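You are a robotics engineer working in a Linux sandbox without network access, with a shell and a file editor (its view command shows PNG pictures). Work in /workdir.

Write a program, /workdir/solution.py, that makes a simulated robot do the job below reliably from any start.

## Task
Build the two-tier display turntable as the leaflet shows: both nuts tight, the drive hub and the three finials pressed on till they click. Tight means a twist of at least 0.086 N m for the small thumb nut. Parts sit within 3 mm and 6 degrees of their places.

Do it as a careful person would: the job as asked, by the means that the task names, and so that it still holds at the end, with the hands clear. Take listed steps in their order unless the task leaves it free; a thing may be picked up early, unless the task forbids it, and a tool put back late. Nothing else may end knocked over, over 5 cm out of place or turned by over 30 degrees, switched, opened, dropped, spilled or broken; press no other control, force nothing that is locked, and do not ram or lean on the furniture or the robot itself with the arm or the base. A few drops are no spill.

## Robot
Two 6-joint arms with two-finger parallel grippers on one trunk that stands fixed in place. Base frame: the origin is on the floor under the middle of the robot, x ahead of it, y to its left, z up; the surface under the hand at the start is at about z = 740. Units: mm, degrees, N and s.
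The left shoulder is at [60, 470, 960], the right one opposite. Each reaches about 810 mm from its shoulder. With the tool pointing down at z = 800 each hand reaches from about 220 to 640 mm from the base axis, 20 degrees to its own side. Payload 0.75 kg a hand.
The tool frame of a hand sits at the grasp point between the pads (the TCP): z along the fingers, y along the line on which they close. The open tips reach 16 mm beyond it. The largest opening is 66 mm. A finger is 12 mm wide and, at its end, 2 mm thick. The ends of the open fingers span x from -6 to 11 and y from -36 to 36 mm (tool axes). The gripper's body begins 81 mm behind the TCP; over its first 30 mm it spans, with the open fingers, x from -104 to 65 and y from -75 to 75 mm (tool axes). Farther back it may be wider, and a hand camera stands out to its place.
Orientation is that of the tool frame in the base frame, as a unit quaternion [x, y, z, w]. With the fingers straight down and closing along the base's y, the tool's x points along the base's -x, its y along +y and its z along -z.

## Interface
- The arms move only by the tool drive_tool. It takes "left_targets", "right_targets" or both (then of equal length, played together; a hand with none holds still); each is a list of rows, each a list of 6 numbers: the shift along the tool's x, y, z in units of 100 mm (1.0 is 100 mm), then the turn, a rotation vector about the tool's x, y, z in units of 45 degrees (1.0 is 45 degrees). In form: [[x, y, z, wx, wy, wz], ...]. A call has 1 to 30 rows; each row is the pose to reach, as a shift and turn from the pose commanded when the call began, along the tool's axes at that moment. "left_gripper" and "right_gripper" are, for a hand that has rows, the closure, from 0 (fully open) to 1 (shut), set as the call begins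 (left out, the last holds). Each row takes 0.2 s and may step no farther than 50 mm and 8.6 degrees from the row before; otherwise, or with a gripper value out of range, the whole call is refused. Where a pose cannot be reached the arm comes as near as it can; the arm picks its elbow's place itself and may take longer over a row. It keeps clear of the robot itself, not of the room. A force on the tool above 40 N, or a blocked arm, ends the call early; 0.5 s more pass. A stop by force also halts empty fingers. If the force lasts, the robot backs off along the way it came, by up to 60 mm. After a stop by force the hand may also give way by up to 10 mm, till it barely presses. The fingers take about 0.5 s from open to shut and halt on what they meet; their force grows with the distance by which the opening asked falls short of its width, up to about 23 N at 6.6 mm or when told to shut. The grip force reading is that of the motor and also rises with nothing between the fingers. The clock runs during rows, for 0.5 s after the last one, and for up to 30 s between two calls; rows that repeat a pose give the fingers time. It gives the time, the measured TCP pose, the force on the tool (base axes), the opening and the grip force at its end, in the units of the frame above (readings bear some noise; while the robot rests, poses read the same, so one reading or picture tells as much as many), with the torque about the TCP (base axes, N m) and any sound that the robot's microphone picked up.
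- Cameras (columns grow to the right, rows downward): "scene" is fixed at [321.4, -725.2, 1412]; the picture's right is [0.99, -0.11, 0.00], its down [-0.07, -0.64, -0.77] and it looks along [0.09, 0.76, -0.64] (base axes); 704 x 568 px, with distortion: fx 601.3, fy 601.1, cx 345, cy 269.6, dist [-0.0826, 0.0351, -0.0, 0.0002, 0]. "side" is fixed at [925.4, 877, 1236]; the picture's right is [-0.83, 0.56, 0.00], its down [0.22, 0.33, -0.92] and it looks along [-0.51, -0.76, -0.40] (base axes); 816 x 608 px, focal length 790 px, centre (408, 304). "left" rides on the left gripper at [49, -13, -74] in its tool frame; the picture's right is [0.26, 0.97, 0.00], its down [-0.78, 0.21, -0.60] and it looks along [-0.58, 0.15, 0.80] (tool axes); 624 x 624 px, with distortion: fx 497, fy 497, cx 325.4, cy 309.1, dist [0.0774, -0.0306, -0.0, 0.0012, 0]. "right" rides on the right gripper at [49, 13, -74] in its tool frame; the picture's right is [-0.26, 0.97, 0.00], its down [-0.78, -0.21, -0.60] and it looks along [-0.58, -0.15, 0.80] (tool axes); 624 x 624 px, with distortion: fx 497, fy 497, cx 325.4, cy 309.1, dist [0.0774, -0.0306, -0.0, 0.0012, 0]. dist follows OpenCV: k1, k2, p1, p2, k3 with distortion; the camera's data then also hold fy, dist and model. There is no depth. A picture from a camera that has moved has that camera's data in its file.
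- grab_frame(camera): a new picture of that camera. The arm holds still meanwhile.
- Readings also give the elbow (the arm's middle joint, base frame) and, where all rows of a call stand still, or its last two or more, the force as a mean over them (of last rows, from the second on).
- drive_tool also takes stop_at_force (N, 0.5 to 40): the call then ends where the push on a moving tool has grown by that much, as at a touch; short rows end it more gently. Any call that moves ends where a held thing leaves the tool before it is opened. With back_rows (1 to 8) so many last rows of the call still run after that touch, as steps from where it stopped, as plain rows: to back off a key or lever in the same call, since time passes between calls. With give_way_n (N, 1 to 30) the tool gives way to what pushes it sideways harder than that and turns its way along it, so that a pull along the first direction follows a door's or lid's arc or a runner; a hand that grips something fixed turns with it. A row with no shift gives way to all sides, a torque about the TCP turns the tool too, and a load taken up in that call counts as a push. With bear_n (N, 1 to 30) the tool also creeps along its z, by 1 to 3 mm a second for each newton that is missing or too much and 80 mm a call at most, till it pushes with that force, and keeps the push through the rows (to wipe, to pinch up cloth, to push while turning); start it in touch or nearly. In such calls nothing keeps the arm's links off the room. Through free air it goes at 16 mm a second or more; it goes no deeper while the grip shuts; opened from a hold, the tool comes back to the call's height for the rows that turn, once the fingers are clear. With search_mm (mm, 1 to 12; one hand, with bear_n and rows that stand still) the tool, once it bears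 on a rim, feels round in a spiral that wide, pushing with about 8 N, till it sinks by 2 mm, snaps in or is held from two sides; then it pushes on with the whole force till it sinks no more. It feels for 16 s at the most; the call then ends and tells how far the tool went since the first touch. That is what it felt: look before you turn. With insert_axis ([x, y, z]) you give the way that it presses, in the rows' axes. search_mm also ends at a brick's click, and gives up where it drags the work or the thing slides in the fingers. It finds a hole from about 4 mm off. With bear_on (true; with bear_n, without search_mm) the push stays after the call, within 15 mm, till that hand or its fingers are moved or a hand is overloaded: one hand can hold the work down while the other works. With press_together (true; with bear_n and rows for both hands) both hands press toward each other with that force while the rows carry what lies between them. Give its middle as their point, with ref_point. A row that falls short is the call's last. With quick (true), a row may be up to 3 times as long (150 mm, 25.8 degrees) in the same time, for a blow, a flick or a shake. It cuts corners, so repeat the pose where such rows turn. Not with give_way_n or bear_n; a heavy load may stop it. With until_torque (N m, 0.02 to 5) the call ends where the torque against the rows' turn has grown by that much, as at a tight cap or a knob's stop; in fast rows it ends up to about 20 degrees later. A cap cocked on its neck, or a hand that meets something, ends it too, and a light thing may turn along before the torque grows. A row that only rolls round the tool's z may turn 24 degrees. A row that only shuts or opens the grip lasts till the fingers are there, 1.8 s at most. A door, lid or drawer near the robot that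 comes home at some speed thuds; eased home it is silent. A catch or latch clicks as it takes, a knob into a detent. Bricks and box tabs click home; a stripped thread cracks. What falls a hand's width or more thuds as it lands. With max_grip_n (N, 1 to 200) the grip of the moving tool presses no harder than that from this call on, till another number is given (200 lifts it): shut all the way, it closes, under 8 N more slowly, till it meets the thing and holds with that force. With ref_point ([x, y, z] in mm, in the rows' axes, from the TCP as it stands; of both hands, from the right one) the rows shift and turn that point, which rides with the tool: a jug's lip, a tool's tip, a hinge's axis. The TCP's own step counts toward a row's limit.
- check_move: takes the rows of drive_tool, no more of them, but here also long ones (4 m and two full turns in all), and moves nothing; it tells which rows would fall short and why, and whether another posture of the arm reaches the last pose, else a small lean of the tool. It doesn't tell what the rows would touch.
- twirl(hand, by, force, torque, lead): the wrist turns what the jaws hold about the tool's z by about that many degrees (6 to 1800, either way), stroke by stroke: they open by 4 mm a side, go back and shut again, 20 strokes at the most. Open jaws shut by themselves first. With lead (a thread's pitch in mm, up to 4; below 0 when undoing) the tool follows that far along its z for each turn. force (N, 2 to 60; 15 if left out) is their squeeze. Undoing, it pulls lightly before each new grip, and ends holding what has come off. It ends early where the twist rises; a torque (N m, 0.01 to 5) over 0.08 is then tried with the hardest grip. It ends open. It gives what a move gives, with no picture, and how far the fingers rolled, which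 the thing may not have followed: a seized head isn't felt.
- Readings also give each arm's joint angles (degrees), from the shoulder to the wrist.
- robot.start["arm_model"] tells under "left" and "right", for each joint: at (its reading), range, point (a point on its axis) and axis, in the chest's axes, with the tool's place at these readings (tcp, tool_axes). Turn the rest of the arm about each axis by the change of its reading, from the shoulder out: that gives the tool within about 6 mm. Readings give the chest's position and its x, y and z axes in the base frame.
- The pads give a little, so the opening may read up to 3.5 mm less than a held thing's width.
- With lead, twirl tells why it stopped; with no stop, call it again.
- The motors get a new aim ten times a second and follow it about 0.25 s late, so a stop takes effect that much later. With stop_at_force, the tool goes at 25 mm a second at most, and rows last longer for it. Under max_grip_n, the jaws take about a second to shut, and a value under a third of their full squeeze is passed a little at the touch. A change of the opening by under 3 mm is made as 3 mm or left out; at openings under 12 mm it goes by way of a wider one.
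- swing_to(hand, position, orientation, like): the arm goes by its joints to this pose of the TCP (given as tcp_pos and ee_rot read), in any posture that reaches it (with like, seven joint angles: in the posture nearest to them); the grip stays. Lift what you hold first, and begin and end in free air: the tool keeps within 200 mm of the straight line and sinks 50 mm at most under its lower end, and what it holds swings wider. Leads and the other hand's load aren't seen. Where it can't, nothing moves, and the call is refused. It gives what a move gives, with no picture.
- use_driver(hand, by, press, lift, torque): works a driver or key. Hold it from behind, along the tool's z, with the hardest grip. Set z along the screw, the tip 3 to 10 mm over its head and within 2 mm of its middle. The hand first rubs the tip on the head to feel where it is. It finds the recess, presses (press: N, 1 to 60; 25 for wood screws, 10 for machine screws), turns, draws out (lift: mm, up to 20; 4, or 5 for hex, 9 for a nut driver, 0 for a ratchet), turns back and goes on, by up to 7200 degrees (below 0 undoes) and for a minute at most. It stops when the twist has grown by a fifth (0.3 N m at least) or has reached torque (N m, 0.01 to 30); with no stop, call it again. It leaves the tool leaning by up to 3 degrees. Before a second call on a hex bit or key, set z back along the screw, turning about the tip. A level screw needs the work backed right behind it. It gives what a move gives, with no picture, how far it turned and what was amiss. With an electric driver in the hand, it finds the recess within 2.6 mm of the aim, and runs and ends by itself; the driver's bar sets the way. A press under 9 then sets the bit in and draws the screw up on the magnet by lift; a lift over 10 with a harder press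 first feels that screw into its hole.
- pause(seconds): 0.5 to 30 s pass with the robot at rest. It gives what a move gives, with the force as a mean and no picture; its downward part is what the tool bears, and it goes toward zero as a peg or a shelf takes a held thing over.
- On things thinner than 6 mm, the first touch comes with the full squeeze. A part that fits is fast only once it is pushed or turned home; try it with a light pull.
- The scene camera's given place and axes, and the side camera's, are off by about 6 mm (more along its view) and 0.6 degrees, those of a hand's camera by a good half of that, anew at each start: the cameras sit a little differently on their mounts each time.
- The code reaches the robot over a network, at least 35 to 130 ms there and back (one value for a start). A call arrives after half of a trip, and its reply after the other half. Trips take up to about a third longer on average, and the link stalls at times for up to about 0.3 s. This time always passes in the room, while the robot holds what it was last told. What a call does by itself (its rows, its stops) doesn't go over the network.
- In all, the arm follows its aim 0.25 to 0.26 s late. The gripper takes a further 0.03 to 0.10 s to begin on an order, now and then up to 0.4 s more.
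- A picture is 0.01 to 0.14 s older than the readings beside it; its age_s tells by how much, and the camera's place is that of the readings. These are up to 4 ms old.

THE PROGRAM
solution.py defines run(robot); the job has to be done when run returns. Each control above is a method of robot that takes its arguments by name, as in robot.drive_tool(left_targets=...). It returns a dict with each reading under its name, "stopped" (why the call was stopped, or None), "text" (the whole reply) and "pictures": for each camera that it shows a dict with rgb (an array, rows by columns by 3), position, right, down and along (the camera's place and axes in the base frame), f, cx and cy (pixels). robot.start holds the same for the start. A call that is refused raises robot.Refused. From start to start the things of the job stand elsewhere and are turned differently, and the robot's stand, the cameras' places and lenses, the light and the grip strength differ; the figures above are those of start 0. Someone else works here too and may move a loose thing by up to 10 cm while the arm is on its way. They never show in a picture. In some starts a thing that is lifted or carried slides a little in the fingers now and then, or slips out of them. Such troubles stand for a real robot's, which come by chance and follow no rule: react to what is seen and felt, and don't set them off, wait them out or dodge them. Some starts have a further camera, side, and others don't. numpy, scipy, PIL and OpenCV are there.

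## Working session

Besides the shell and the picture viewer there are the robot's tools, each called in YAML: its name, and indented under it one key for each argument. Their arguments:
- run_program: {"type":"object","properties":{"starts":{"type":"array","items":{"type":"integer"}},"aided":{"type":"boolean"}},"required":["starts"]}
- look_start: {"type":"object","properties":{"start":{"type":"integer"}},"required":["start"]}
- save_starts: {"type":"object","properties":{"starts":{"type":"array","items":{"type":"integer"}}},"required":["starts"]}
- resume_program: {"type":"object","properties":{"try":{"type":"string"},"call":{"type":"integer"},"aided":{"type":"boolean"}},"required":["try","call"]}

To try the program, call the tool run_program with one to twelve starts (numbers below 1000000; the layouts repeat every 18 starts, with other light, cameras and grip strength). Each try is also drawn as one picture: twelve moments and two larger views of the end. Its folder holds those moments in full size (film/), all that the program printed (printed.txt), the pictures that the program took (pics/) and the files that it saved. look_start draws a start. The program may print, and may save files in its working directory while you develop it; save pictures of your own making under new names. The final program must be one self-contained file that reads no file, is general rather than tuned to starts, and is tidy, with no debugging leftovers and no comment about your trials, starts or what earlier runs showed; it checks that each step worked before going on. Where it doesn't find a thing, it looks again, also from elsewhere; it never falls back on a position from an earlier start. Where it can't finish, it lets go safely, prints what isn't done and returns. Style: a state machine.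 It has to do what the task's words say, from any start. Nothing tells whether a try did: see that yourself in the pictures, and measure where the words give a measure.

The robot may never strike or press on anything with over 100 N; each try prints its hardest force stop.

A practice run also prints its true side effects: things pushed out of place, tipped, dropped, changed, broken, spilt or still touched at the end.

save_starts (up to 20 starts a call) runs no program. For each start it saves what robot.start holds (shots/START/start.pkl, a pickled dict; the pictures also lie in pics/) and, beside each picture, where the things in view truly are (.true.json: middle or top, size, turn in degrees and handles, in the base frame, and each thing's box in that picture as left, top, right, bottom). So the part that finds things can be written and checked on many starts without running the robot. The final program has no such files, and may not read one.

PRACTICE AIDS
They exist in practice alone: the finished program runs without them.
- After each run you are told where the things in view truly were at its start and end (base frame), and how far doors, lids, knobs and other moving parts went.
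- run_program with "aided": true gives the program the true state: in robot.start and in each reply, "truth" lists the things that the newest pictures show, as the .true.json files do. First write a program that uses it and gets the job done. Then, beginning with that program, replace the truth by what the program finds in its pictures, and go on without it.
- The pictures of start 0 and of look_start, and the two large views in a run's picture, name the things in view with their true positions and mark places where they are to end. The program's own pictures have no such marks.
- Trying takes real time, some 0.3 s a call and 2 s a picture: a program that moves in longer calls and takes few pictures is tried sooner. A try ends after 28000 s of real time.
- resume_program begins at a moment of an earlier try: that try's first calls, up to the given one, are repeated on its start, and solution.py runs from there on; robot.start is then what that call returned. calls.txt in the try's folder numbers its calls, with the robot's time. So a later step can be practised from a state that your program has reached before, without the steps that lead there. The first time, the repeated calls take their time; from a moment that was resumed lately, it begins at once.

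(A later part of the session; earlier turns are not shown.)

```bash
cd /workdir; cat src/a_geom.py src/b_shape.py src/c_view.py
```

```text
from copy import copy
from functools import lru_cache

import cv2
import numpy as np
from scipy.optimize import least_squares
from scipy.spatial import ConvexHull
from scipy.spatial.transform import Rotation
from devlog import log, keep, trace, checkpoint  # dev

# ---------------------------------------------------------------------------
# Poses are 4 x 4 matrices. Lengths are in mm, angles in degrees.
# ---------------------------------------------------------------------------

UP = np.array([0.0, 0.0, 1.0])


def unit(v):
    v = np.asarray(v, float)
    return v / np.maximum(np.linalg.norm(v, axis=-1, keepdims=True), 1e-12)


def norm(v):
    return float(np.linalg.norm(v))


def wrap(angle, period=360.0):
    return (angle + period / 2) % period - period / 2


def heading(v):
    return float(np.degrees(np.arctan2(v[1], v[0])))


def angle_between(a, b):
    return float(np.degrees(np.arccos(np.clip(unit(a) @ unit(b), -1, 1))))


def shift(x=0.0, y=0.0, z=0.0):
    pose = np.eye(4)
    pose[:3, 3] = x, y, z
    return pose


def turn(vector):
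    """The pose that turns by a rotation vector."""
    pose = np.eye(4)
    pose[:3, :3] = cv2.Rodrigues(np.radians(np.array(vector, float)))[0]
    return pose


def axis_turn(i, angle):
    c, s = np.cos(np.radians(angle)), np.sin(np.radians(angle))
    j, k = (i + 1) % 3, (i + 2) % 3
    pose = np.eye(4)
    pose[j, j], pose[j, k], pose[k, j], pose[k, k] = c, -s, s, c
    return pose


def rx(angle):
    return axis_turn(0, angle)


def ry(angle):
    return axis_turn(1, angle)


def rz(angle):
    return axis_turn(2, angle)


def inv(pose):
    out = np.eye(4)
    out[:3, :3] = pose[:3, :3].T
    out[:3, 3] = -pose[:3, :3].T @ pose[:3, 3]
    return out


def apply(pose, points):
    return np.asarray(points, float) @ pose[:3, :3].T + pose[:3, 3]


def to_pose(twist):
    pose = turn(twist[3:6])
    pose[:3, 3] = twist[:3]
    return pose


def to_twist(pose):
    return np.r_[pose[:3, 3], Rotation.from_matrix(pose[:3, :3]).as_rotvec(degrees=True)]


def placed(pose, position):
    """The same orientation at another position."""
    out = pose.copy()
    out[:3, 3] = position
    return out


def blend(a, b, s):
    return a @ to_pose(s * to_twist(inv(a) @ b))


def swing(a, b):
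    """The least turn that takes direction a to direction b."""
    axis = np.cross(unit(a), unit(b))
    if norm(axis) < 1e-9:
        axis = np.cross(unit(a), [0.6, 0.8, 0.01])
    return turn(unit(axis) * angle_between(a, b))
from a_geom import *  # dev

# ---------------------------------------------------------------------------
# Shapes: convex solids that hide things, and edges that show in pictures
# ---------------------------------------------------------------------------


class Shape:
    """A union of convex solids with sampled edges."""

    def __init__(self, spacing=1.5):
        self.spacing = spacing
        self.solids, self.colours, self.lines, self.cones, self.balls = [], [], [], [], []

    def solid(self, corners, colour=None):
        self.solids.append(np.asarray(corners, float))
        self.colours.append(colour)

    def curve(self, points, tangents, crease=False):
        self.lines.append(np.c_[points, unit(tangents), np.full(len(points), crease)])

    def count(self, length):
        return max(1, int(round(length / self.spacing)))

    def line(self, a, b, crease=False):
        a, b = np.asarray(a, float), np.asarray(b, float)
        n = self.count(norm(b - a))
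        s = (np.arange(n)[:, None] + 0.5) / n
        self.curve(a + s * (b - a), np.tile(b - a, (n, 1)), crease)

    def circle(self, r, z, at=np.eye(4), start=0.0, end=360.0):
        n = self.count(max(r, 3.5) * np.radians(end - start))
        a = np.radians(start + (end - start) * (np.arange(n) + 0.5) / n)
        c, s = np.cos(a), np.sin(a)
        self.curve(apply(at, np.c_[r * c, r * s, np.full(n, z)]), np.c_[-s, c, 0 * a] @ at[:3, :3].T)

    def prism(self, outline, z0, z1, colour=None, at=np.eye(4), edges=True):
        low, high = (apply(at, np.c_[outline, np.full(len(outline), z)]) for z in (z0, z1))
        self.solid(np.r_[low, high], colour)
        for i in range(len(low) if edges else 0):
            for a, b in ((low[i - 1], low[i]), (high[i - 1], high[i]), (low[i], high[i])):
                self.line(a, b, True)

    def box(self, x0, x1, y0, y1, z0, z1, colour=None, at=np.eye(4), edges=True):
        self.prism([(x0, y0), (x1, y0), (x1, y1), (x0, y1)], z0, z1, colour, at, edges)

    def lathe(self, profile, colour=None, at=np.eye(4), rims=None):
        """A convex body of revolution from (radius, z) pairs; rims are those that show as circles."""
        sides = 12 if max(r for r, _ in profile) < 20 else 32
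        a = np.arange(sides) * 2 * np.pi / sides
        rings = [np.c_[r * np.cos(a), r * np.sin(a), np.full(sides, z)] for r, z in profile]
        self.solid(apply(at, np.concatenate(rings)), colour)
        for i in range(len(profile)) if rims is None else rims:
            self.circle(*profile[i], at)
        for (r0, z0), (r1, z1) in zip(profile, profile[1:]):
            n = self.count(np.hypot(r1 - r0, z1 - z0))
            for s in (np.arange(n) + 0.5) / n:
                centre = apply(at, [0, 0, z0 + s * (z1 - z0)])
                self.cones.append(np.r_[centre, at[:3, 2], r0 + s * (r1 - r0), (r1 - r0) / (z1 - z0)])

    def ball(self, r, z, colour=None):
        a, b = np.meshgrid(np.radians(np.arange(0, 360, 30)), np.radians([-60, -30, 0, 30, 60]))
        points = np.c_[(np.cos(a) * np.cos(b)).ravel(), (np.sin(a) * np.cos(b)).ravel(), np.sin(b).ravel()]
        self.solid(r * np.r_[points, [UP, -UP]] + z * UP, colour)
        self.balls.append((r, z * UP))

    def close(self):
        """Works out the solids' faces and drops the edges that are buried or flush."""
        faces = [np.unique(ConvexHull(s).equations.round(4), axis=0) for s in self.solids]
        self.faces = np.concatenate(faces).astype(np.float32)
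        self.first = np.cumsum([0] + [len(f) for f in faces[:-1]])
        self.corners = np.concatenate(self.solids)
        self.centre = (self.corners.min(0) + self.corners.max(0)) / 2
        self.radius = np.linalg.norm(self.corners - self.centre, axis=1).max()
        self.cones = np.reshape(self.cones, (-1, 8))
        lines = np.concatenate(self.lines) if self.lines else np.zeros((0, 7))
        u = unit(np.cross(lines[:, 3:6], [0.31, 0.55, 0.77]))
        v = np.cross(lines[:, 3:6], u)
        probes = [lines[:, :3] + 0.2 * (u * np.cos(a) + v * np.sin(a)) for a in np.arange(12) * np.pi / 6]
        filled = sum((self.clearance(p) < 0).astype(int) for p in probes)
        self.kept = (lines[:, 6] == 0) | ((filled != 6) & (filled < 12))
        self.edges = lines[self.kept, :6]
        return self

    def clearance(self, points):
        """About how far each point lies outside the shape (below 0: inside)."""
        d = points @ self.faces[:, :3].T + self.faces[:, 3]
        return np.maximum.reduceat(d, self.first, axis=1).min(1)

    def outline(self, eye):
        """Points and tangents of all edges, with the outlines of round solids as seen from eye."""
        centre, axis, r, slope = self.cones[:, :3], self.cones[:, 3:6], self.cones[:, 6], self.cones[:, 7]
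        height = ((eye - centre) * axis).sum(1)
        aside = eye - centre - height[:, None] * axis
        cos = (r + slope * height) / np.maximum(np.linalg.norm(aside, axis=1), 1e-6)
        sin = np.sqrt(np.maximum(1 - cos**2, 0))
        parts, real = [self.edges], [np.ones(len(self.edges), bool)]
        for side in (-1, 1):
            out = unit(aside) * cos[:, None] + side * np.cross(axis, unit(aside)) * sin[:, None]
            parts.append(np.c_[centre + r[:, None] * out, unit(axis + slope[:, None] * out)])
            real.append(np.abs(cos) < 0.999)
        for r, centre in self.balls:
            a = np.arange(40) * np.pi / 20
            lean = r / norm(eye - centre)
            axes = swing(UP, eye - centre)[:3, :3].T
            out = np.c_[np.sqrt(1 - lean**2) * np.c_[np.cos(a), np.sin(a)], lean + 0 * a] @ axes
            parts.append(np.c_[centre + r * out, np.c_[-np.sin(a), np.cos(a), 0 * a] @ axes])
            real.append(np.ones(len(a), bool))
        edges = np.concatenate(parts)
        return edges[:, :3], edges[:, 3:], np.concatenate(real)

    def cast(self, eye, rays, shrink=0.0):
        """For unit rays from eye: the distance to the first solid (inf: none) and that solid's number."""
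        distance, which = np.full(len(rays), np.inf), np.zeros(len(rays), int)
        to_centre = self.centre - eye
        near = to_centre @ to_centre - (rays @ to_centre)**2 < self.radius**2
        if near.any():
            slope = rays[near].astype(np.float32) @ self.faces[:, :3].T
            slope[slope == 0] = 1e-9
            t = -(self.faces[:, :3] @ eye + self.faces[:, 3] + shrink).astype(np.float32) / slope
            enter = np.maximum.reduceat(np.where(slope < 0, t, -np.inf), self.first, axis=1)
            leave = np.minimum.reduceat(np.where(slope > 0, t, np.inf), self.first, axis=1)
            enter[(enter >= leave) | (leave <= 0)] = np.inf
            distance[near], which[near] = enter.min(1), enter.argmin(1)
        return distance, which
from b_shape import *  # dev

# ---------------------------------------------------------------------------
# Pictures, and fitting shapes to their edges
# ---------------------------------------------------------------------------

OPPONENT = np.float32([[1 / 3, 1 / 3, 1 / 3], [0.9, -0.9, 0], [0.45, 0.45, -0.9]])


def sample(image, uv):
    """Bilinear samples of an image at an array (n, m, 2) of pixels."""
    return cv2.remap(image, np.ascontiguousarray(uv, np.float32), None, cv2.INTER_LINEAR,
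                     borderMode=cv2.BORDER_REPLICATE)


class View:
    """An undistorted picture with the camera's pose and the things that may hide others in it."""

    def __init__(self, picture, pose=None, balance=np.ones(3)):
        self.f, self.middle = picture['f'], np.array([picture['cx'], picture['cy']], float)
        lens = np.array([[self.f, 0, picture['cx']], [0, picture.get('fy', self.f), picture['cy']], [0, 0, 1]])
        pinhole = lens.copy()
        pinhole[1, 1] = self.f
        self.size = np.array(picture['rgb'].shape[1::-1])
        maps = cv2.initUndistortRectifyMap(lens, np.array(picture.get('dist', np.zeros(5)), float), None,
                                           pinhole, tuple(self.size), cv2.CV_32FC1)
        rgb = cv2.remap(np.float32(picture['rgb']), *maps, cv2.INTER_CUBIC, borderMode=cv2.BORDER_REPLICATE)
        self.valid = cv2.erode(np.uint8((maps[0] > 0) & (maps[0] < self.size[0] - 1) & (maps[1] > 0)
                                        & (maps[1] < self.size[1] - 1)), np.ones((7, 7)), borderValue=0)
        self.rgb = cv2.GaussianBlur(np.clip(rgb, 0, 255), (0, 0), 0.6)
        self.balance = np.float32(balance)
        self.lab = cv2.transform(self.rgb, OPPONENT)
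        self.given = np.eye(4)
        self.given[:3] = np.c_[picture['right'], picture['down'], picture['along'], picture['position']]
        self.given = to_pose(to_twist(self.given))
        self.pose = self.given if pose is None else pose
        self.blockers, self.maps = [], {}

    def project(self, points):
        local = apply(inv(self.pose), points)
        return self.middle + self.f * local[..., :2] / np.maximum(local[..., 2:], 1e-3)

    def rays(self, uv):
        uv = np.asarray(uv, float)
        flat = np.concatenate([(uv - self.middle) / self.f, np.ones(uv.shape[:-1] + (1,))], -1)
        return unit(flat) @ self.pose[:3, :3].T

    def on_level(self, uv, z):
        rays = self.rays(uv)
        return self.pose[:3, 3] + rays * (z - self.pose[2, 3]) / np.minimum(rays[..., 2:], -1e-3)

    def shows(self, uv):
        pixel = np.clip(np.round(uv), 0, self.size - 1).astype(int)
        return self.valid[pixel[..., 1], pixel[..., 0]] > 0

    def colour(self, name):
        """How much each pixel looks like the named colour, from 0 to 1."""
        if name not in self.maps:
            self.maps[name] = np.float32(colour_likeness(name, self.rgb * self.balance))
        return self.maps[name]

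    def depth(self, rays, things, margin=0.0):
        """The distance along each ray to the nearest of some (shape, pose) pairs."""
        nearest = np.full(len(rays), np.inf)
        for shape, pose in things:
            eye = apply(inv(pose), self.pose[:3, 3])
            nearest = np.minimum(nearest, shape.cast(eye, rays @ pose[:3, :3], -margin)[0])
        return nearest

    def sees(self, points, others=()):
        offset = np.atleast_2d(points) - self.pose[:3, 3]
        clear = self.depth(unit(offset), self.blockers + list(others)) > np.linalg.norm(offset, axis=1)
        return clear & self.shows(self.project(np.atleast_2d(points)))

    def edges(self, shape, pose, others=(), margin=0.8):
        """The visible edge samples of a shape: points, tangents, and the colours left and right of them."""
        eye = apply(inv(pose), self.pose[:3, 3])
        points, tangents, keep = shape.outline(eye)
        rays, reach = unit(points - eye), np.linalg.norm(points - eye, axis=1)
        aside = np.cross(rays, tangents)
        keep &= (np.linalg.norm(aside, axis=1) > 0.25) & self.shows(self.project(apply(pose, points)))
        index = np.flatnonzero(keep)
        index = index[shape.cast(eye, rays[index], 0.06)[0] > reach[index] - 0.1]
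        hidden = self.depth(rays[index] @ pose[:3, :3].T, self.blockers + list(others), margin)
        index = index[hidden > reach[index] + 0.5]
        names = np.array(shape.colours + [None], object)
        sides = []
        for side in (-1, 1):
            step = side * unit(aside[index]) * (2.0 / self.f + 0.25 / reach[index, None])
            distance, which = shape.cast(eye, unit(rays[index] + step))
            sides.append(names[np.where(np.isfinite(distance), which, -1)])
        return Edges(points[index], tangents[index], sides, index)

    def locate(self, edges, pose):
        """Pixels of edge samples, and the edges' normals there."""
        points = apply(pose, edges.points)
        uv = self.project(points)
        along = unit(self.project(points + 0.1 * edges.tangents @ pose[:3, :3].T) - uv)
        return uv, np.c_[-along[:, 1], along[:, 0]]

    def profiles(self, edges, uv, normal, reach):
        """Edge strength and quality along each normal, at whole pixels from -reach to reach."""
        steps = np.arange(-reach - 3, reach + 4)
        grid = uv[:, None] + steps[:, None] * normal[:, None]
        along = normal[:, None, ::-1] * [1.3, -1.3]
        lab = (sample(self.lab, grid) + sample(self.lab, grid + along) + sample(self.lab, grid - along)) / 3
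        strength = np.linalg.norm(lab[:, 4:-2] - lab[:, 2:-4], axis=2)
        contrast = strength / (lab[:, 3:-3, 0] + 30)
        quality = contrast**2 / (contrast**2 + 0.07**2)
        for name, sign in edges.signs.items():
            rows = sign != 0
            like = sample(self.colour(name), grid[rows])
            rise = (like[:, 6:] - like[:, :-6]) * sign[rows, None]
            quality[rows] *= 0.25 + 0.75 * np.clip(rise * 1.6, 0, 1)
        return strength, quality

    def match(self, edges, pose, spread):
        """For each sample the best edge near it: its pixel, the normal and how good it is."""
        uv, normal = self.locate(edges, pose)
        reach = int(np.ceil(2.5 * spread)) + 1
        strength, quality = self.profiles(edges, uv, normal, reach)
        before, here, after = strength[:, :-2], strength[:, 1:-1], strength[:, 2:]
        peak = (here >= before) & (here > after)
        offset = np.arange(1 - reach, reach) + peak * 0.5 * (after - before) / np.maximum(
            2 * here - before - after, 1e-6)
        quality = quality[:, 1:-1] * peak
        best = (np.arange(len(uv)), np.argmax(quality * np.exp(-0.5 * (offset / spread)**2), axis=1))
        return uv + offset[best][:, None] * normal, normal, quality[best]

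    def slide(self, shape, pose, reach, others=()):
        """Shifts a shape across the picture, by up to reach pixels, to where its edges fit best."""
        edges = self.edges(shape, pose, others)
        if len(edges.points) < 8:
            return pose, 0.0
        uv, normal = self.locate(edges, pose)
        offsets = np.arange(-reach, reach + 1, 2.0)
        moves = np.stack(np.meshgrid(offsets, offsets), -1).reshape(-1, 2)
        rows = np.arange(0, len(uv), len(uv) // 200 + 1)
        grid = uv[rows, None] + moves
        before, after = (grid + 2 * side * normal[rows, None] for side in (-1, 1))
        a, b = sample(self.lab, before), sample(self.lab, after)
        contrast = np.linalg.norm(b - a, axis=2) / (0.5 * (a + b)[..., 0] + 30)
        quality = contrast**2 / (contrast**2 + 0.12**2)
        for name, sign in edges.signs.items():
            sign = sign[rows]
            rise = sample(self.colour(name), after + normal[rows, None]) - sample(
                self.colour(name), before - normal[rows, None])
            quality *= np.where(sign[:, None] != 0, 0.25 + 0.75 * np.clip(1.6 * rise * sign[:, None], 0, 1), 1)
        score = quality.mean(0)
        centre = apply(pose, edges.points.mean(0))
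        offset = centre - self.pose[:3, 3]
        ray = self.rays(self.project(centre) + moves[score.argmax()])
        return shift(*(ray * norm(offset) - offset)) @ pose, float(score.max())

    def fit(self, shape, pose, stiffness, spreads=(4, 2, 1.2), others=(), prior=None):
        """Refines a shape's pose, which is held to the prior one with the given stiffness."""
        prior = pose if prior is None else prior
        if np.ndim(stiffness) == 1: stiffness = np.diag(1 / np.square(np.array(stiffness, float)))  # dev
        result = Fit(pose, 0.0, 0, stiffness)
        for i, spread in enumerate(spreads):
            if i in (0, len(spreads) - 1):
                edges = self.edges(shape, pose, others)
            if len(edges.points) < 8:
                return result
            target, normal, quality = self.match(edges, pose, spread)
            for _ in range(4):
                in_camera = inv(self.pose) @ pose
                x = apply(in_camera, edges.points)
                miss = ((target - self.middle - self.f * x[:, :2] / x[:, 2:]) * normal).sum(1)
                push = np.c_[normal, -(normal * x[:, :2]).sum(1) / x[:, 2]] * self.f / x[:, 2:] @ in_camera[:3, :3]
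                rows = np.c_[push, np.radians(np.cross(edges.points, push))]
                weight = quality / (1 + (miss / (0.5 * spread))**2)**2
                scale = 2.0 / (1 + weight.sum() / 60)
                information = scale * (rows.T * weight) @ rows + stiffness
                pull = scale * rows.T @ (weight * miss) - stiffness @ to_twist(inv(prior) @ pose)
                pose = pose @ to_pose(np.linalg.solve(information, pull))
        score = float(np.mean(quality * np.exp(-0.5 * (miss / 0.9)**2)))
        return Fit(pose, score, len(miss), information)


class Edges:
    """Edge samples of a shape in its own frame; signs tell on which side a colour lies."""

    def __init__(self, points, tangents, sides, index):
        self.points, self.tangents, self.index = points, tangents, index
        self.signs = {name: (sides[1] == name).astype(int) - (sides[0] == name)
                      for name in set(np.r_[sides[0], sides[1]]) if name}
        self.signs = {name: sign for name, sign in self.signs.items() if sign.any()}


class Fit:
    """A fitted pose, the share of its edges that were found, their number, and the pose's information."""

    def __init__(self, pose, score, count, information):
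        self.pose, self.score, self.count, self.information = pose, score, count, information


def doubt(pose, sigma, frame=np.eye(4)):
    """The stiffness that holds a pose within sigma, along and about the axes of a frame."""
    axes = np.kron(np.eye(2), frame[:3, :3].T @ pose[:3, :3])
    return axes.T @ np.diag(1 / np.square(np.array(sigma, float))) @ axes


def ramp(x, low, high):
    return np.clip((x - low) / (high - low), 0, 1)


def colour_likeness(name, rgb):
    r, g, b = (rgb[..., i] + 4 for i in range(3))
    if name == 'blue':
        return ramp(b / r, 1.25, 1.7)
    if name == 'green':
        return ramp(g / np.maximum(r, b), 1.12, 1.4)
    if name == 'red':
        return ramp(r / g, 1.6, 2.2) * ramp(b / g, 0.65, 0.8)
    if name == 'orange':
        return ramp(r / g, 1.5, 1.85) * ramp(b / g, 0.75, 0.6)
    if name == 'brass':
        return ramp(b / g, 0.68, 0.5) * ramp(r / g, 1.7, 1.5)
    if name == 'black':
        return ramp(np.maximum(r, g), 95, 55)
    if name == 'grey':
        return ramp(b / r, 0.8, 0.97)
    raise KeyError(name)
```

```bash
cd /workdir; cat src/d_parts.py src/e_chain.py
```

```text
from c_view import *  # dev

# ---------------------------------------------------------------------------
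# The kit: the shape of each part, how it can lie, and how it can be held
# ---------------------------------------------------------------------------

TABLE_TOP = 740.0
PLATE = 11.5
MOTOR_AT, STUD_SPAN, STUD_TOP = -14.05, 28.85, 30.15
SOCKET_RADIUS, PILLAR_RADIUS = 68.1, 52.1
TOOL_DOWN = np.diag([-1.0, 1.0, -1.0, 1.0])
TIP = np.array([2.0, 0.0, 16.3])


def polar(r, angle):
    return r * np.cos(np.radians(angle)), r * np.sin(np.radians(angle))


def base_shape():
    s, outline = Shape(2.5), []
    for k in range(4):
        corner = rz(90 * k) @ shift(82.7, 82.7)
        s.circle(12.3, 0, corner, 0, 90)
        s.line(*apply(rz(90 * k), [(95, -82.7, 0), (95, 82.7, 0)]))
        outline += [apply(corner, (*polar(12.3, a), 0))[:2] for a in (0, 30, 60, 90)]
    s.prism(outline, -PLATE, 0, edges=False)
    wall = [(0, 0), (0, 6.73), (4, 7.93), (4, 0), (1.2, 7.93)]
    for k in range(4):
        for i, (a, b) in enumerate([(12.4, 9.4), (9.4, 12.4)] * 2):
            at = rz(45 + 90 * k) @ shift(SOCKET_RADIUS) @ rz(90 * i)
            s.solid(apply(at, [(a + x, side * (b + x), z) for x, z in wall for side in (-1, 1)]), 'grey')
            for x, z in wall[:4]:
                s.line(*apply(at, [(a + x, -b - x, z), (a + x, b + x, z)]))
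            s.line(*apply(at, [(a + 4, b + 4, 0), (a + 4, b + 4, 7.93)]))
    at, angles = shift(0, MOTOR_AT), np.linspace(-52.7, 232.7, 13)
    for a, b in zip(angles, angles[1:]):
        s.prism([polar(25.85, a), polar(30.9, a), polar(30.9, b), polar(25.85, b)], 0, 7.7, 'grey', at, False)
    for z in (0, 7.7):
        for r in (25.3, 30.9):
            s.circle(r, z, at, angles[0], angles[-1])
        for a in angles[[0, -1]]:
            s.line(*apply(at, [(*polar(25.3, a), z), (*polar(30.9, a), z)]))
    for side in (-1, 1):
        s.lathe([(3.4, 0), (3.4, 18.64)], None, at @ shift(side * STUD_SPAN), [1])
        s.lathe([(2.03, 18.64), (2.03, 28.4), (1.0, STUD_TOP)], None, at @ shift(side * STUD_SPAN), [2])
    return s.close()


def fence_shape():
    s = Shape()
    s.box(-108, 108, -108, 108, -PLATE, 0)
    return s.close()


def motor_shape():
    s = Shape(2)
    s.lathe([(24.67, 0), (24.67, 18.74)], 'green')
    s.lathe([(19.7, 18.74), (19.7, 18.94)], rims=[1])
    ear = [(21, -8.7), (32.45, -5), (33.6, -2.5), (33.6, 2.5), (32.45, 5), (21, 8.7)]
    for at in (rz(0), rz(180)):
        s.circle(2.24, 19, at @ shift(STUD_SPAN))
        s.prism(ear, 18.2, 19, None, at, False)
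        for a, b in zip(ear, ear[1:]):
            s.line(*apply(at, [(*a, 19), (*b, 19)]))
    s.lathe([(4.56, 18.74), (4.56, 23.3)], None, shift(0, -MOTOR_AT))
    s.lathe([(3.03, 23.3), (3.03, 34.1), (2.3, 34.9)], None, shift(0, -MOTOR_AT), [1])
    s.box(-13.57, 13.57, -29.7, -21.5, 0.3, 18.4)
    s.box(-11.8, 11.8, -40.15, -29.7, 3.4, 17.7)
    for side in (-1, 1):
        s.box(side * 3.2, side * 8, -47.1, -40.15, 10.1, 10.9)
    return s.close()


def nut_shape():
    s = Shape(1.0)
    s.lathe([(7.55, 0), (7.55, 11.8)], 'brass')
    for z in (0, 11.8):
        s.circle(2.33, z)
    return s.close()


def hub_shape():
    s = Shape(1.2)
    s.lathe([(14.04, 0), (14.04, 9.35)], 'red')
    s.lathe([(5, 9.35), (5, 13.6), (4, 14.64)], 'red', rims=[0, 2])
    s.circle(3.2, 0)
    for k in range(3):
        rib = [(-3, 9.35), (3, 9.35), (3, 11.3), (0.86, 14.63), (-0.86, 14.63), (-3, 11.3)]
        s.prism(rib, 3, 13.8, 'red', rz(120 * k + 90) @ rx(90))
    return s.close()


def fork_shape(block, slot, top, colour):
    """Two slotted walls that take a roller's axle, which lies along x."""
    s = Shape(1.5)
    if block:
        s.box(-12, 12, -9, 9, 0, block, colour)
    for x in (-12, 6):
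        s.box(x, x + 6, -9, 9, block, slot, colour)
        for side in (-1, 1):
            prong = np.array([(2.8, slot), (9, slot), (9, top), (4.8, top), (2.8, top - 2)]) * [side, 1]
            s.prism(prong, x, x + 6, colour, rz(90) @ rx(90))
    return s.close()


def roller_shape():
    s = Shape(1.5)
    s.lathe([(10.9, -5), (12, -3.9), (12, 3.9), (10.9, 5)], 'orange', rims=[0, 3])
    s.lathe([(2.5, -11.6), (2.5, 11.6)])
    for z in (-5, 5):
        s.circle(8.85, z)
    return s.close()


def platter_shape():
    s = Shape(2.5)
    s.lathe([(90, 0), (90, 6)], 'grey')
    s.lathe([(15, 6), (15, 25.2)], 'grey')
    s.lathe([(16, -7), (16, 0)], 'grey', rims=[0])
    for k in range(3):
        at = rz(120 * k) @ shift(PILLAR_RADIUS)
        s.lathe([(8.94, 6), (8.94, 19.5)], 'grey', at, [1])
        s.circle(5, 19.5, at)
    return s.close()


def pillar_shape():
    s = Shape(1.5)
    s.lathe([(4.5, 0), (4.5, 13.4)], rims=[0])
    s.lathe([(8, 13.4), (8, 63.4)])
    s.lathe([(3.95, 63.4), (3.95, 74.4), (2.5, 77.7)], rims=[0, 2])
    return s.close()


def holder_shape():
    s = Shape(1.5)
    s.lathe([(12.4, 0), (12.4, 13)])
    return s.close()


def tier_shape():
    s = Shape(2.5)
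    s.lathe([(66, 0), (66, 4.9)], 'grey')
    s.lathe([(16, 4.9), (16, 19.7)], 'grey')
    for k in range(3):
        s.circle(4.35, 4.9, rz(120 * k) @ shift(PILLAR_RADIUS))
    return s.close()


def finial_shape():
    s = Shape(1.0)
    s.lathe([(8.96, 0), (8.96, 10)], 'brass', rims=[0])
    s.ball(8.96, 10, 'brass')
    s.circle(4, 0)
    return s.close()


def finger_solids(width):
    blade = [(7.75, 0, 16.5), (-2, -0.14, 16.1), (7.56, 1.56, 17.06), (-2, 1.5, 16.3), (13.98, 15.62, -14.5),
             (-22.04, 5.58, -39.5), (-22, 22, -40), (21, 5, -40), (19, 26, -40)]
    root = [(x, y, z) for x, z in ((20, -36), (27.5, -43), (29, -52), (20, -66), (-22, -66), (-24, -40))
            for y in (4, 28)]
    return [(np.array(solid) + [0, width / 2, 0]) * [1, side, 1] for side in (-1, 1) for solid in (blade, root)]


@lru_cache(maxsize=None)
def finger_shape(width):
    s = Shape()
    for k, solid in enumerate(finger_solids(width)):
        s.solid(solid, 'black')
        for a, b in ((0, 1), (1, 5), (2, 4)) if k % 2 == 0 else ():
            s.line(solid[a], solid[b])
    return s.close()


@lru_cache(maxsize=None)
def hand_points(width):
    """Points on the finger tips, on the rest of the fingers, and on the gripper's body and cameras."""
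    rings = []
    for s in (0, 0.05, 0.11, 0.18, 0.26, 0.36, 0.48, 0.62, 0.8, 1.0, 1.25):
        blade = finger_solids(width)[2]
        ring = blade[[0, 2, 3, 1]] * (1 - s) + blade[[7, 8, 6, 5]] * s
        ring[1, 1] += 4 * min(s, max(1 - s, 0))
        ring = np.concatenate([np.linspace(ring[i - 1], ring[i], 2 + int(4 * s), False) for i in range(4)])
        rings.append(np.r_[ring, ring * [1, -1, 1]])
    body = [(x, y, z) for x in (-30, -10, 10, 30) for y in np.arange(-75, 76, 15) for z in (-81, -111)]
    body += [(x, y, z) for x in (-104, -88, -72, -55) for y in (-25, -8, 8, 25) for z in (-81, -130)]
    body += [(49 + x, y, -74 + z) for x, z in ((17, 0), (12, 12), (0, 17), (-12, 12), (20, -30))
             for y in (-28, -14, 0, 14, 28)]
    return np.concatenate(rings[:5]), np.concatenate(rings[5:]), np.array(body, float)


class Grasp:
    """The tool's pose in a part's frame, and the part's width between the fingers."""

    def __init__(self, centre, closing, pitch, depth, width, cost=0.0):
        self.pose = shift(*centre) @ rz(closing) @ ry(pitch) @ TOOL_DOWN @ shift(*(depth * UP - TIP))
        self.width, self.cost = width, cost


def grasps(centre, closings, depths, width, steepest=180):
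    pitches = [p for p in (*range(-45, 46, 5), *range(60, 301, 15)) if abs(wrap(p)) <= steepest]
    return [Grasp(centre, closing, pitch, depth, width, cost)
            for closing in closings for pitch in pitches for cost, depth in enumerate(depths)]


class Kind:
    """One kind of part. period is the turn about z that leaves it the same (0: any); flip is another such turn."""

    def __init__(self, name, shape, colour, period, rests=(), holds=(), flip=None, count=1, mass=0.02):
        self.name, self.shape, self.colour, self.period = name, shape, colour, period
        self.grasps, self.count, self.mass = list(holds), count, mass
        self.rests = [shift(z=-apply(r, shape.corners)[:, 2].min()) @ r for r in (np.eye(4), *rests)]
        self.flips = [np.eye(4)] + ([] if flip is None else [flip])
        self.symmetries = np.array([f @ rz(a) for f in self.flips for a in np.arange(0, 360, period or 15)])

    def nearest(self, pose, other):
        """Of the poses that look the same as pose, the one that is turned least from other."""
        options = []
        for flip in self.flips:
            m = (inv(pose @ flip) @ other)[:2, :2]
            angle = heading((m[0, 0] + m[1, 1], m[1, 0] - m[0, 1]))
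            options.append(pose @ flip @ rz(angle - wrap(angle, self.period) if self.period else angle))
        return max(options, key=lambda option: (option[:3, :3] * other[:3, :3]).sum())

    def miss(self, pose, goal):
        """How far a pose is from a goal, in mm and in degrees."""
        pose, centre = self.nearest(pose, goal), self.shape.centre
        return norm(apply(pose, centre) - apply(goal, centre)), norm(to_twist(inv(goal) @ pose)[3:])


BASE = Kind('base', base_shape(), None, 360)
FENCE = Kind('fence', fence_shape(), None, 90)
CRADLE = Kind('cradle', fork_shape(0, 10.85, 18.4, None), None, 180)
HOLDER = Kind('holder', holder_shape(), None, 0)
MOTOR = Kind('motor', motor_shape(), 'green', 360, [rx(-162), ry(80), ry(-80), rx(-90)],
             grasps((0, 0, 14), (52, -52, 128, -128), (4, 2), 49.3), mass=0.09)
NUT = Kind('nut', nut_shape(), 'brass', 0, [ry(90)], grasps((0, 0, 5.9), [0], (2.5, 1), 15.1),
           flip=shift(z=11.8) @ rx(180), count=2)
HUB = Kind('hub', hub_shape(), 'red', 120, [rx(180), ry(90)],
           grasps((0, 0, 5), range(0, 120, 15), (2.5, 1), 28.1))
BRACKET = Kind('bracket', fork_shape(15.8, 27.4, 35, 'blue'), 'blue', 180, [rx(90), ry(90), rx(180)],
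               grasps((0, 0, 18), [90], (5, 2), 24) + grasps((0, 0, 14), [0], (3, 0), 18), count=4)
ROLLER = Kind('roller', roller_shape(), 'orange', 0, [ry(90), ry(38.5)], grasps((0, 0, 0), [0], (5, 3), 24),
              flip=rx(180), count=4)
PLATTER = Kind('platter', platter_shape(), 'grey', 120, [],
               grasps((0, 0, 14), range(0, 120, 15), (5, 2), 30, 45), mass=0.2)
PILLAR = Kind('pillar', pillar_shape(), 'grey', 0, [ry(90)], grasps((0, 0, 50), [0], (5,), 16), count=3)
TIER = Kind('tier', tier_shape(), 'grey', 120, [], grasps((0, 0, 11), range(0, 120, 15), (3.5, 1), 32, 45), mass=0.09)
FINIAL = Kind('finial', finial_shape(), 'brass', 0, [ry(90), rx(180)], grasps((0, 0, 6), [0], (3, 1), 17.9), count=3)
ROLLER.rests = ROLLER.rests[1:]
from d_parts import *  # dev

# ---------------------------------------------------------------------------
# Kinematics of the two arms
# ---------------------------------------------------------------------------

UPPER_ARM, FOREARM, WRIST_TO_TCP, UPPER_ARM_KINK = 305.94, 300.0, 199.7, 11.31
JOINT_LOW = np.array([-170.0, -100.0, 25.0, -100.0, 12.0, -170.0])
JOINT_HIGH = np.array([170.0, 67.0, 160.0, 100.0, 123.0, 170.0])
FLANGE = ry(-90) @ TOOL_DOWN @ shift(z=WRIST_TO_TCP)


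class Chain:
    """The six joints of one arm, from the shoulder to the wrist."""

    def __init__(self, side):
        self.sign = -1 if side == 'left' else 1
        self.shoulder = np.array([60.0, -470.0 * self.sign, 960.0])

    def frames(self, q):
        """The pose of each joint after its turn, then that of the tool."""
        waist = shift(*self.shoulder) @ rz(self.sign * q[0])
        upper = waist @ ry(q[1] + UPPER_ARM_KINK)
        fore = upper @ shift(z=UPPER_ARM) @ ry(q[2] - UPPER_ARM_KINK - 90)
        roll = fore @ shift(FOREARM) @ rx(self.sign * q[3])
        pitch = roll @ ry(q[4])
        twist = pitch @ rx(self.sign * q[5])
        return waist, upper, fore, roll, pitch, twist, twist @ FLANGE

    def forward(self, q):
        return self.frames(q)[-1]

    def inverse(self, poses):
        """Joint angles for a tool pose, or for an array of them."""
        wrist = poses[..., :3, 3] - WRIST_TO_TCP * poses[..., :3, 2] - self.shoulder
        bearing = np.arctan2(wrist[..., 1], wrist[..., 0])
        slope = np.arctan2(np.hypot(wrist[..., 0], wrist[..., 1]), wrist[..., 2])
        d = np.clip(np.linalg.norm(wrist, axis=-1), 50, UPPER_ARM + FOREARM - 0.1)
        upper = slope - np.arccos((UPPER_ARM**2 + d**2 - FOREARM**2) / (2 * UPPER_ARM * d))
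        fore = slope + np.arccos((FOREARM**2 + d**2 - UPPER_ARM**2) / (2 * FOREARM * d))
        c, s = np.cos(bearing), np.sin(bearing)
        x = np.stack([c * np.sin(fore), s * np.sin(fore), np.cos(fore)], -1)
        y = np.stack([-s, c, 0 * c], -1)
        hand = np.stack([x, y, np.cross(x, y)], -2) @ poses[..., :3, :3] @ FLANGE[:3, :3].T
        q = np.stack([self.sign * bearing, upper, fore - upper,
                      self.sign * np.arctan2(hand[..., 1, 0], -hand[..., 2, 0]),
                      np.arccos(np.clip(hand[..., 0, 0], -1, 1)),
                      self.sign * np.arctan2(hand[..., 0, 1], hand[..., 0, 2])], -1)
        return np.degrees(q) + [0, -UPPER_ARM_KINK, UPPER_ARM_KINK, 0, 0, 0]

    def axes(self, frames):
        columns = ((2, self.sign), (1, 1), (1, 1), (0, self.sign), (1, 1), (0, self.sign))
        return np.array([f[:3, i] * sign for f, (i, sign) in zip(frames, columns)])

    def jacobian(self, q):
        """The tool's shift (mm) and turn (degrees) in base axes for each degree of each joint."""
        frames = self.frames(q)
        axes = self.axes(frames)
        levers = frames[-1][:3, 3] - np.array([f[:3, 3] for f in frames[:6]])
        return np.c_[np.radians(np.cross(axes, levers)), axes].T

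    def load(self, q, payload=0.0):
        """The torque (N m) that gravity puts on each joint."""
        frames = self.frames(q)
        axes, origins = self.axes(frames), np.array([f[:3, 3] for f in frames[:6]])
        torque = np.zeros(6)
        for mass, link, centre in ((0.8, 1, (0, 0, 214)), (0.75, 2, (180, 0, 0)), (0.8, 6, (0, 0, -115)),
                                   (payload, 6, (0, 0, 15))):
            moments = np.cross(apply(frames[link], centre) - origins, -UP * mass * 0.00981)
            torque += (moments * axes).sum(1) * (np.arange(6) <= link)
        return torque
```

```bash
cd /workdir; cat src/f_arm.py src/g_world.py
```

```text
from e_chain import *  # dev

# ---------------------------------------------------------------------------
# Driving one arm. Each joint trails its aim by a sag and by a slack from friction.
# ---------------------------------------------------------------------------

FULL_OPENING = 66.0
JOINT_STIFFNESS = np.array([43.0, 265.0, 227.0, 10.0, 37.0, 10.0])


class Stopped(Exception):
    """The robot ended a move early."""


class Arm(Chain):
    """An arm with its calibration. Poses are true ones, joint angles are as the robot reads them."""

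    def __init__(self, robot, side):
        super().__init__(side)
        self.robot, self.side = robot, side
        along, right = unit([-0.577, -0.1525 * self.sign, 0.8025]), unit([-0.1525 * self.sign, 0.577, 0])
        self.listed_mount = shift(48.7, 13 * self.sign, -73.3)
        self.listed_mount[:3, :3] = np.c_[right, np.cross(along, right), along]
        self.mount, self.offsets = self.listed_mount, np.zeros(6)
        self.bias, self.slack_scale, self.way = np.zeros(6), np.ones(6), np.zeros(6)
        self.payload, self.heard = 0.0, ''
        self.note(robot.start)
        self.aim, self.in_step = self.q - self.lag(self.q, 0), False

    @property
    def pose(self):
        return self.forward(self.q + self.offsets)

    def joints(self, poses):
        return self.inverse(poses) - self.offsets

    def room(self, poses):
        """How many degrees the joints stay inside their limits at these poses."""
        q = self.joints(poses)
        return np.minimum(q - JOINT_LOW, JOINT_HIGH - q).min(-1)

    def note(self, reply):
        """Takes the readings from a reply, merging the rounded joint angles with the rounded pose."""
        q = np.delete(np.array(reply[self.side + '_joint angles'], float), 2)
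        model = self.forward(q)
        rotation = Rotation.from_quat(reply[self.side + '_ee_rot']) * Rotation.from_matrix(model[:3, :3].T)
        miss = np.r_[reply[self.side + '_tcp_pos'] - model[:3, 3], rotation.as_rotvec(degrees=True), np.zeros(6)]
        weights = 1 / np.repeat([0.15, 0.08, 0.05, 0.05], 3)
        rows = np.r_[self.jacobian(q), np.eye(6)] * weights[:, None]
        self.q = q + np.linalg.lstsq(rows, miss * weights, rcond=None)[0]
        self.width = float(reply[self.side + '_grip_width'])
        self.reply = reply
        self.heard += ' '.join(line for line in reply['text'].lower().splitlines() if 'sound' in line)

    def view(self, picture):
        view = View(picture)
        view.q = self.inverse(view.given @ inv(self.listed_mount))
        view.arm, view.width = self, self.width
        return self.register(view)

    def register(self, view):
        """Places one of this arm's views by the present calibration."""
        view.tool = self.forward(view.q + self.offsets)
        view.pose = view.tool @ self.mount
        view.blockers = [(finger_shape(round(view.width)), view.tool)]
        return view

    def look(self):
        picture = self.robot.grab_frame(camera=self.side)['pictures'][self.side]
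        view = self.view(picture)
        keep(view, picture)  # dev
        return view

    def slack(self, q):
        return np.array([0.15, 0.5 + 0.087 * abs(self.load(q)[1]), 0.3, 0.12, 0.25, 0.17])

    def lag(self, q, way):
        """By how much the joints stand beyond their aims after moving that way."""
        sag = np.array([0, 0.21 * self.load(q)[1], 0.3, 0, 0.15, 0]) + self.deflection(q, self.payload * 9.81)
        return sag + self.bias - way * self.slack(q) * self.slack_scale

    def deflection(self, q, force, point=TIP):
        """How far the joints give under a downward force at a point of the tool."""
        jacobian = self.jacobian(q)
        lever = self.forward(q)[:3, :3] @ point
        sink = -(jacobian[2] + np.radians(np.cross(jacobian[3:].T, lever))[:, 2])
        return np.degrees(np.degrees(sink) * force / 1000 / JOINT_STIFFNESS)

    def learn(self, way):
        """Updates the lag of the joints that were just driven through free air."""
        miss = (self.q - self.aim - self.lag(self.q, way)) * (way != 0)
        reversed_ = way * self.way < 0
        change = np.clip(-0.1 * way * miss * reversed_ / np.maximum(self.slack(self.q), 0.4), -0.1, 0.1)
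        self.slack_scale = np.clip(self.slack_scale + change, 0.4, 1.8)
        self.bias += (self.q - self.aim - self.lag(self.q, way)) * (way != 0)
        self.way = np.where(way != 0, way, self.way)

    def send(self, aims, opening=None, **options):
        """Drives through joint aims, one a row."""
        rows = []
        for aim in aims:
            last = rows[-1] if rows else self.aim
            step = to_twist(inv(self.forward(last)) @ self.forward(aim))
            count = int(max(norm(step[:3]) / 47, norm(step[3:]) / 8.2)) + 1
            rows += list(np.linspace(last, aim, count + 1)[1:])
        if opening is not None:
            options[self.side + '_gripper'] = float(np.clip(1 - opening / FULL_OPENING, 0, 1))
        for first in range(0, len(rows), 30):
            origin, part = inv(self.forward(self.aim)), rows[first:first + 30]
            targets = [(to_twist(origin @ self.forward(aim)) / np.repeat([100, 45], 3)).tolist() for aim in part]
            self.note(self.robot.drive_tool(**{self.side + '_targets': targets}, **options))
            self.aim = part[-1]
            trace(self)  # dev
            if self.reply['stopped']:
                self.lose_step()
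                raise Stopped(self.reply['stopped'])

    def lose_step(self):
        """The robot has changed the aim by itself; it is taken to lie where the arm stands."""
        self.bias = np.zeros(6)
        self.aim, self.in_step = self.q.copy(), False

    def regain_step(self):
        """Sets the aim anew, in free air."""
        self.bias = np.zeros(6)
        q = np.clip(self.q, JOINT_LOW, JOINT_HIGH)
        aim = q - self.lag(q, 0)
        pose = self.forward(aim)
        self.note(self.robot.swing_to(hand=self.side, position=pose[:3, 3].tolist(),
                                      orientation=Rotation.from_matrix(pose[:3, :3]).as_quat().tolist(),
                                      like=np.insert(aim, 2, 0).tolist()))
        self.aim, self.in_step = aim, True

    def follow(self, path, opening=None, push=0.0, rest=1, free=True):
        """Drives through joint angles, one a row, taking up the slack and adding a downward push."""
        aims, last = [], self.q
        for k, q in enumerate(path):
            way = np.sign(q - last) * (np.abs(q - last) > 0.02 / np.sqrt(len(path)))
            aims.append(q - self.lag(q, way) + self.deflection(q, push * (k + 1) / len(path)))
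            last = q
        self.send(aims + aims[-1:] * rest, opening)
        if free:
            self.learn(way)

    def sweep(self, corners, opening=None, speed=1.0):
        """Goes through joint angles at an even pace, starting and ending gently."""
        corners = np.array([self.q, *corners])
        dense = np.concatenate([np.linspace(a, b, 8, False) for a, b in zip(corners, corners[1:])] + [corners[-1:]])
        poses = [self.forward(q) for q in dense]
        steps = [to_twist(inv(a) @ b) for a, b in zip(poses, poses[1:])]
        gone = np.cumsum([0] + [max(norm(s[:3]) / 42, norm(s[3:]) / 7.5, 1e-6) for s in steps])
        k = np.arange(int(gone[-1] / speed) + 3)
        pace = np.cumsum(np.minimum(1, np.minimum(0.5 * (k + 1), 0.12 * 2.5**k[::-1].clip(0, 9))))
        marks = pace / pace[-1] * gone[-1]
        self.follow(np.array([np.interp(marks, gone, column) for column in dense.T]).T, opening, rest=2)

    def slide(self, offset, step=6.0, opening=None, push=0.0, free=True):
        """Shifts the tool in a straight line."""
        start, length = self.pose, norm(offset)
        marks = np.r_[min(0.3, length / 2), np.linspace(0, length, int(length / step) + 2)[1:]]
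        path = [self.within(self.joints(shift(*(unit(offset) * mark)) @ start)) for mark in marks]
        self.follow(path, opening, push, free=free)

    def within(self, q):
        return np.clip(q, JOINT_LOW - 1, JOINT_HIGH + 1)

    def error(self, target, point, along):
        """How far a point of the tool has yet to go along a line, and by how much it is beside it."""
        offset = apply(target, point) - apply(self.pose, point)
        return float(offset @ along), norm(offset - along * (offset @ along))

    def on_line(self, target, point, along, ahead, lean):
        """The pose that puts a point of the tool on its line to a target.

        The big joints move in jumps, so the wrist stays on its own line while that leans the tool but little.
        """
        wrist = -WRIST_TO_TCP * UP
        goal, arm = apply(target, point), target[:3, :3] @ (wrist - point)
        aside = apply(self.pose, wrist) - goal - arm
        aside -= along * (aside @ arm) / (along @ arm)
        tilt = swing(arm, arm + aside) if norm(aside) < np.radians(lean) * norm(arm) else np.eye(4)
        return shift(*(goal - along * ahead)) @ tilt @ shift(*-goal) @ target

    def advance(self, target, point, along, ahead, step=8.0, lean=0.6, push=0.0, free=True):
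        """Moves along the line to a target, till the point is still so far from it."""
        now = self.error(target, point, along)[0]
        marks = np.linspace(now, ahead, int(abs(now - ahead) / step) + 2)[1:]
        if abs(now - ahead) > 3:
            marks = np.insert(marks, len(marks) - 1, ahead + np.sign(now - ahead))
        path = [self.within(self.joints(self.on_line(target, point, along, mark, lean))) for mark in marks]
        self.follow(path, push=push, free=free)

    def align(self, target, point, along, tolerance, lean=0.6):
        """Corrects the tool sideways till it is on its line; tells whether that worked."""
        for _ in range(7):
            ahead, beside = self.error(target, point, along)
            turned = norm(to_twist(inv(target) @ self.pose)[3:])
            log('   align', round(ahead, 1), round(beside, 2), round(turned, 2))  # dev
            if beside < tolerance and turned < lean + 0.3:
                return True
            pose = self.on_line(target, point, along, ahead, lean)
            sunk = (apply(self.pose, -WRIST_TO_TCP * UP) - apply(pose, -WRIST_TO_TCP * UP)) @ along
            self.follow([self.within(self.joints(shift(*(along * sunk)) @ pose))])
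        return self.error(target, point, along)[1] < 2 * tolerance

    def jaws(self, opening, rows=4):
        self.send([self.aim] * rows, opening)
from f_arm import *  # dev

# ---------------------------------------------------------------------------
# What stands where, as a list of things and as a map of heights
# ---------------------------------------------------------------------------

MAP_CORNER, MAP_SIZE = np.array([-100, -900]), np.array([1100, 1800])
STAND_FRONT, STAND_TOP = 200, 912.0


class Thing:
    """A part or a fixture at a pose."""

    def __init__(self, kind, pose):
        self.kind, self.pose, self.done, self.mapped = kind, pose, False, None

    @property
    def centre(self):
        return apply(self.pose, self.kind.shape.centre)

    @property
    def bottom(self):
        return apply(self.pose, self.kind.shape.corners)[:, 2].min()

    @property
    def body(self):
        return self.kind.shape, self.pose

    def relief(self):
        """The map cells around the thing, and its height over each."""
        if self.mapped is None or self.mapped[0] is not self.pose:
            corners = apply(self.pose, self.kind.shape.corners)[:, :2] - MAP_CORNER
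            low, high = (np.clip(c, 0, MAP_SIZE).astype(int) for c in (corners.min(0), corners.max(0) + 2))
            x, y = np.mgrid[low[0]:high[0], low[1]:high[1]] + MAP_CORNER[:, None, None]
            eye = self.centre + 2e4 * UP
            rays = unit(np.c_[x.ravel(), y.ravel(), np.full(x.size, self.centre[2])] - eye)
            distance = self.kind.shape.cast(apply(inv(self.pose), eye), rays @ self.pose[:3, :3])[0]
            heights = np.maximum(eye[2] + distance * rays[:, 2], 0).reshape(x.shape)
            self.mapped = self.pose, np.s_[low[0]:high[0], low[1]:high[1]], heights
        return self.mapped[1:]


class Heights:
    """The height of the scene over each square millimetre, also with all things grown sideways."""

    def __init__(self, things, floor, hollow=None):
        self.map = np.full(MAP_SIZE, floor, np.float32)
        if hollow is not None and hollow.bottom < floor:
            centre = (hollow.centre[:2] - MAP_CORNER).astype(int)
            cv2.circle(self.map, centre[::-1].tolist(), 50, float(hollow.bottom), -1)
        self.map[:STAND_FRONT - MAP_CORNER[0]] = STAND_TOP
        for thing in things:
            cells, heights = thing.relief()
            self.map[cells] = np.maximum(self.map[cells], heights)
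        self.grown = {0: self.map}
        self.lowest_view = floor + (50 if things else 125)

    def under(self, points, margin=0):
        if margin not in self.grown:
            disc = cv2.getStructuringElement(cv2.MORPH_ELLIPSE if margin < 9 else cv2.MORPH_RECT,
                                             (2 * margin + 1,) * 2)
            self.grown[margin] = cv2.dilate(self.map, disc)
        cell = np.clip(points[..., :2] - MAP_CORNER + 0.5, 0, MAP_SIZE - 1).astype(int)
        return self.grown[margin][cell[..., 0], cell[..., 1]]

    def gap(self, poses, points, margin):
        """For each pose, how far the lowest of some points stays above the grown scene."""
        points = points @ poses[..., :3, :3].swapaxes(-1, -2) + poses[..., None, :3, 3]
        return (points[..., 2] - self.under(points, margin)).min(-1)

    def hand_gap(self, poses, opening, spare=0):
        tips, fingers, body = hand_points(round(opening))
        return np.minimum.reduce([self.gap(poses, tips, 1 + spare), self.gap(poses, fingers, 3 + spare) - 1,
                                  self.gap(poses, body, 8 + spare) - 4])


def route(arm, goal, heights, opening, load=None):
    """Joint angles that lead to a pose over everything in the way; load are points of a held part."""
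    start, end = np.clip(arm.q, JOINT_LOW, JOINT_HIGH), arm.joints(goal)

    def raised(q, height):
        pose = arm.forward(q + arm.offsets)
        pose[2, 3] = max(pose[2, 3], height)
        inward = unit((arm.shoulder - pose[:3, 3]) * [1, 1, 0])
        for _ in range(40):
            if arm.joints(pose)[2] >= JOINT_LOW[2]:
                break
            pose[:3, 3] += 2 * inward
        return np.clip(arm.joints(pose), JOINT_LOW, JOINT_HIGH)

    def gaps(qs):
        poses = np.array([arm.forward(q + arm.offsets) for q in qs])
        gap = heights.hand_gap(poses, opening, 12)
        return gap if load is None else np.minimum(gap, heights.gap(poses, load, 13))

    lowest = min(arm.pose[2, 3], goal[2, 3])
    for height in np.arange(lowest, 1100, 12):
        corners = [raised(start, height), raised(end, height)]
        if gaps(np.linspace(*corners, 50)).min() > 14:
            break
    return corners + [end]


def viewpoints(arm, target, distance, heights):
    """The reachable tool poses from which the camera looks at a point from that far."""
    poses = np.array([rz(a) @ ry(b) @ TOOL_DOWN for a in range(0, 360, 15) for b in range(-40, 41, 8)])
    poses[:, :3, 3] = target - poses[:, :3, :3] @ apply(arm.mount, distance * UP)
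    poses = poses[(arm.room(poses) > 4) & (poses[:, 2, 3] > heights.lowest_view)]
    sight = apply(arm.mount, np.outer(np.linspace(0, 0.7 * distance, 12), UP))
    clear = (heights.hand_gap(poses, FULL_OPENING, 12) > 14) & (heights.gap(poses, sight, 13) > 10)
    return poses[clear]


def slant(arm, poses):
    """The angle between the camera's axis and the vertical."""
    return np.degrees(np.arccos(np.clip(-poses[..., 2, :3] @ arm.mount[:3, 2], -1, 1)))
```

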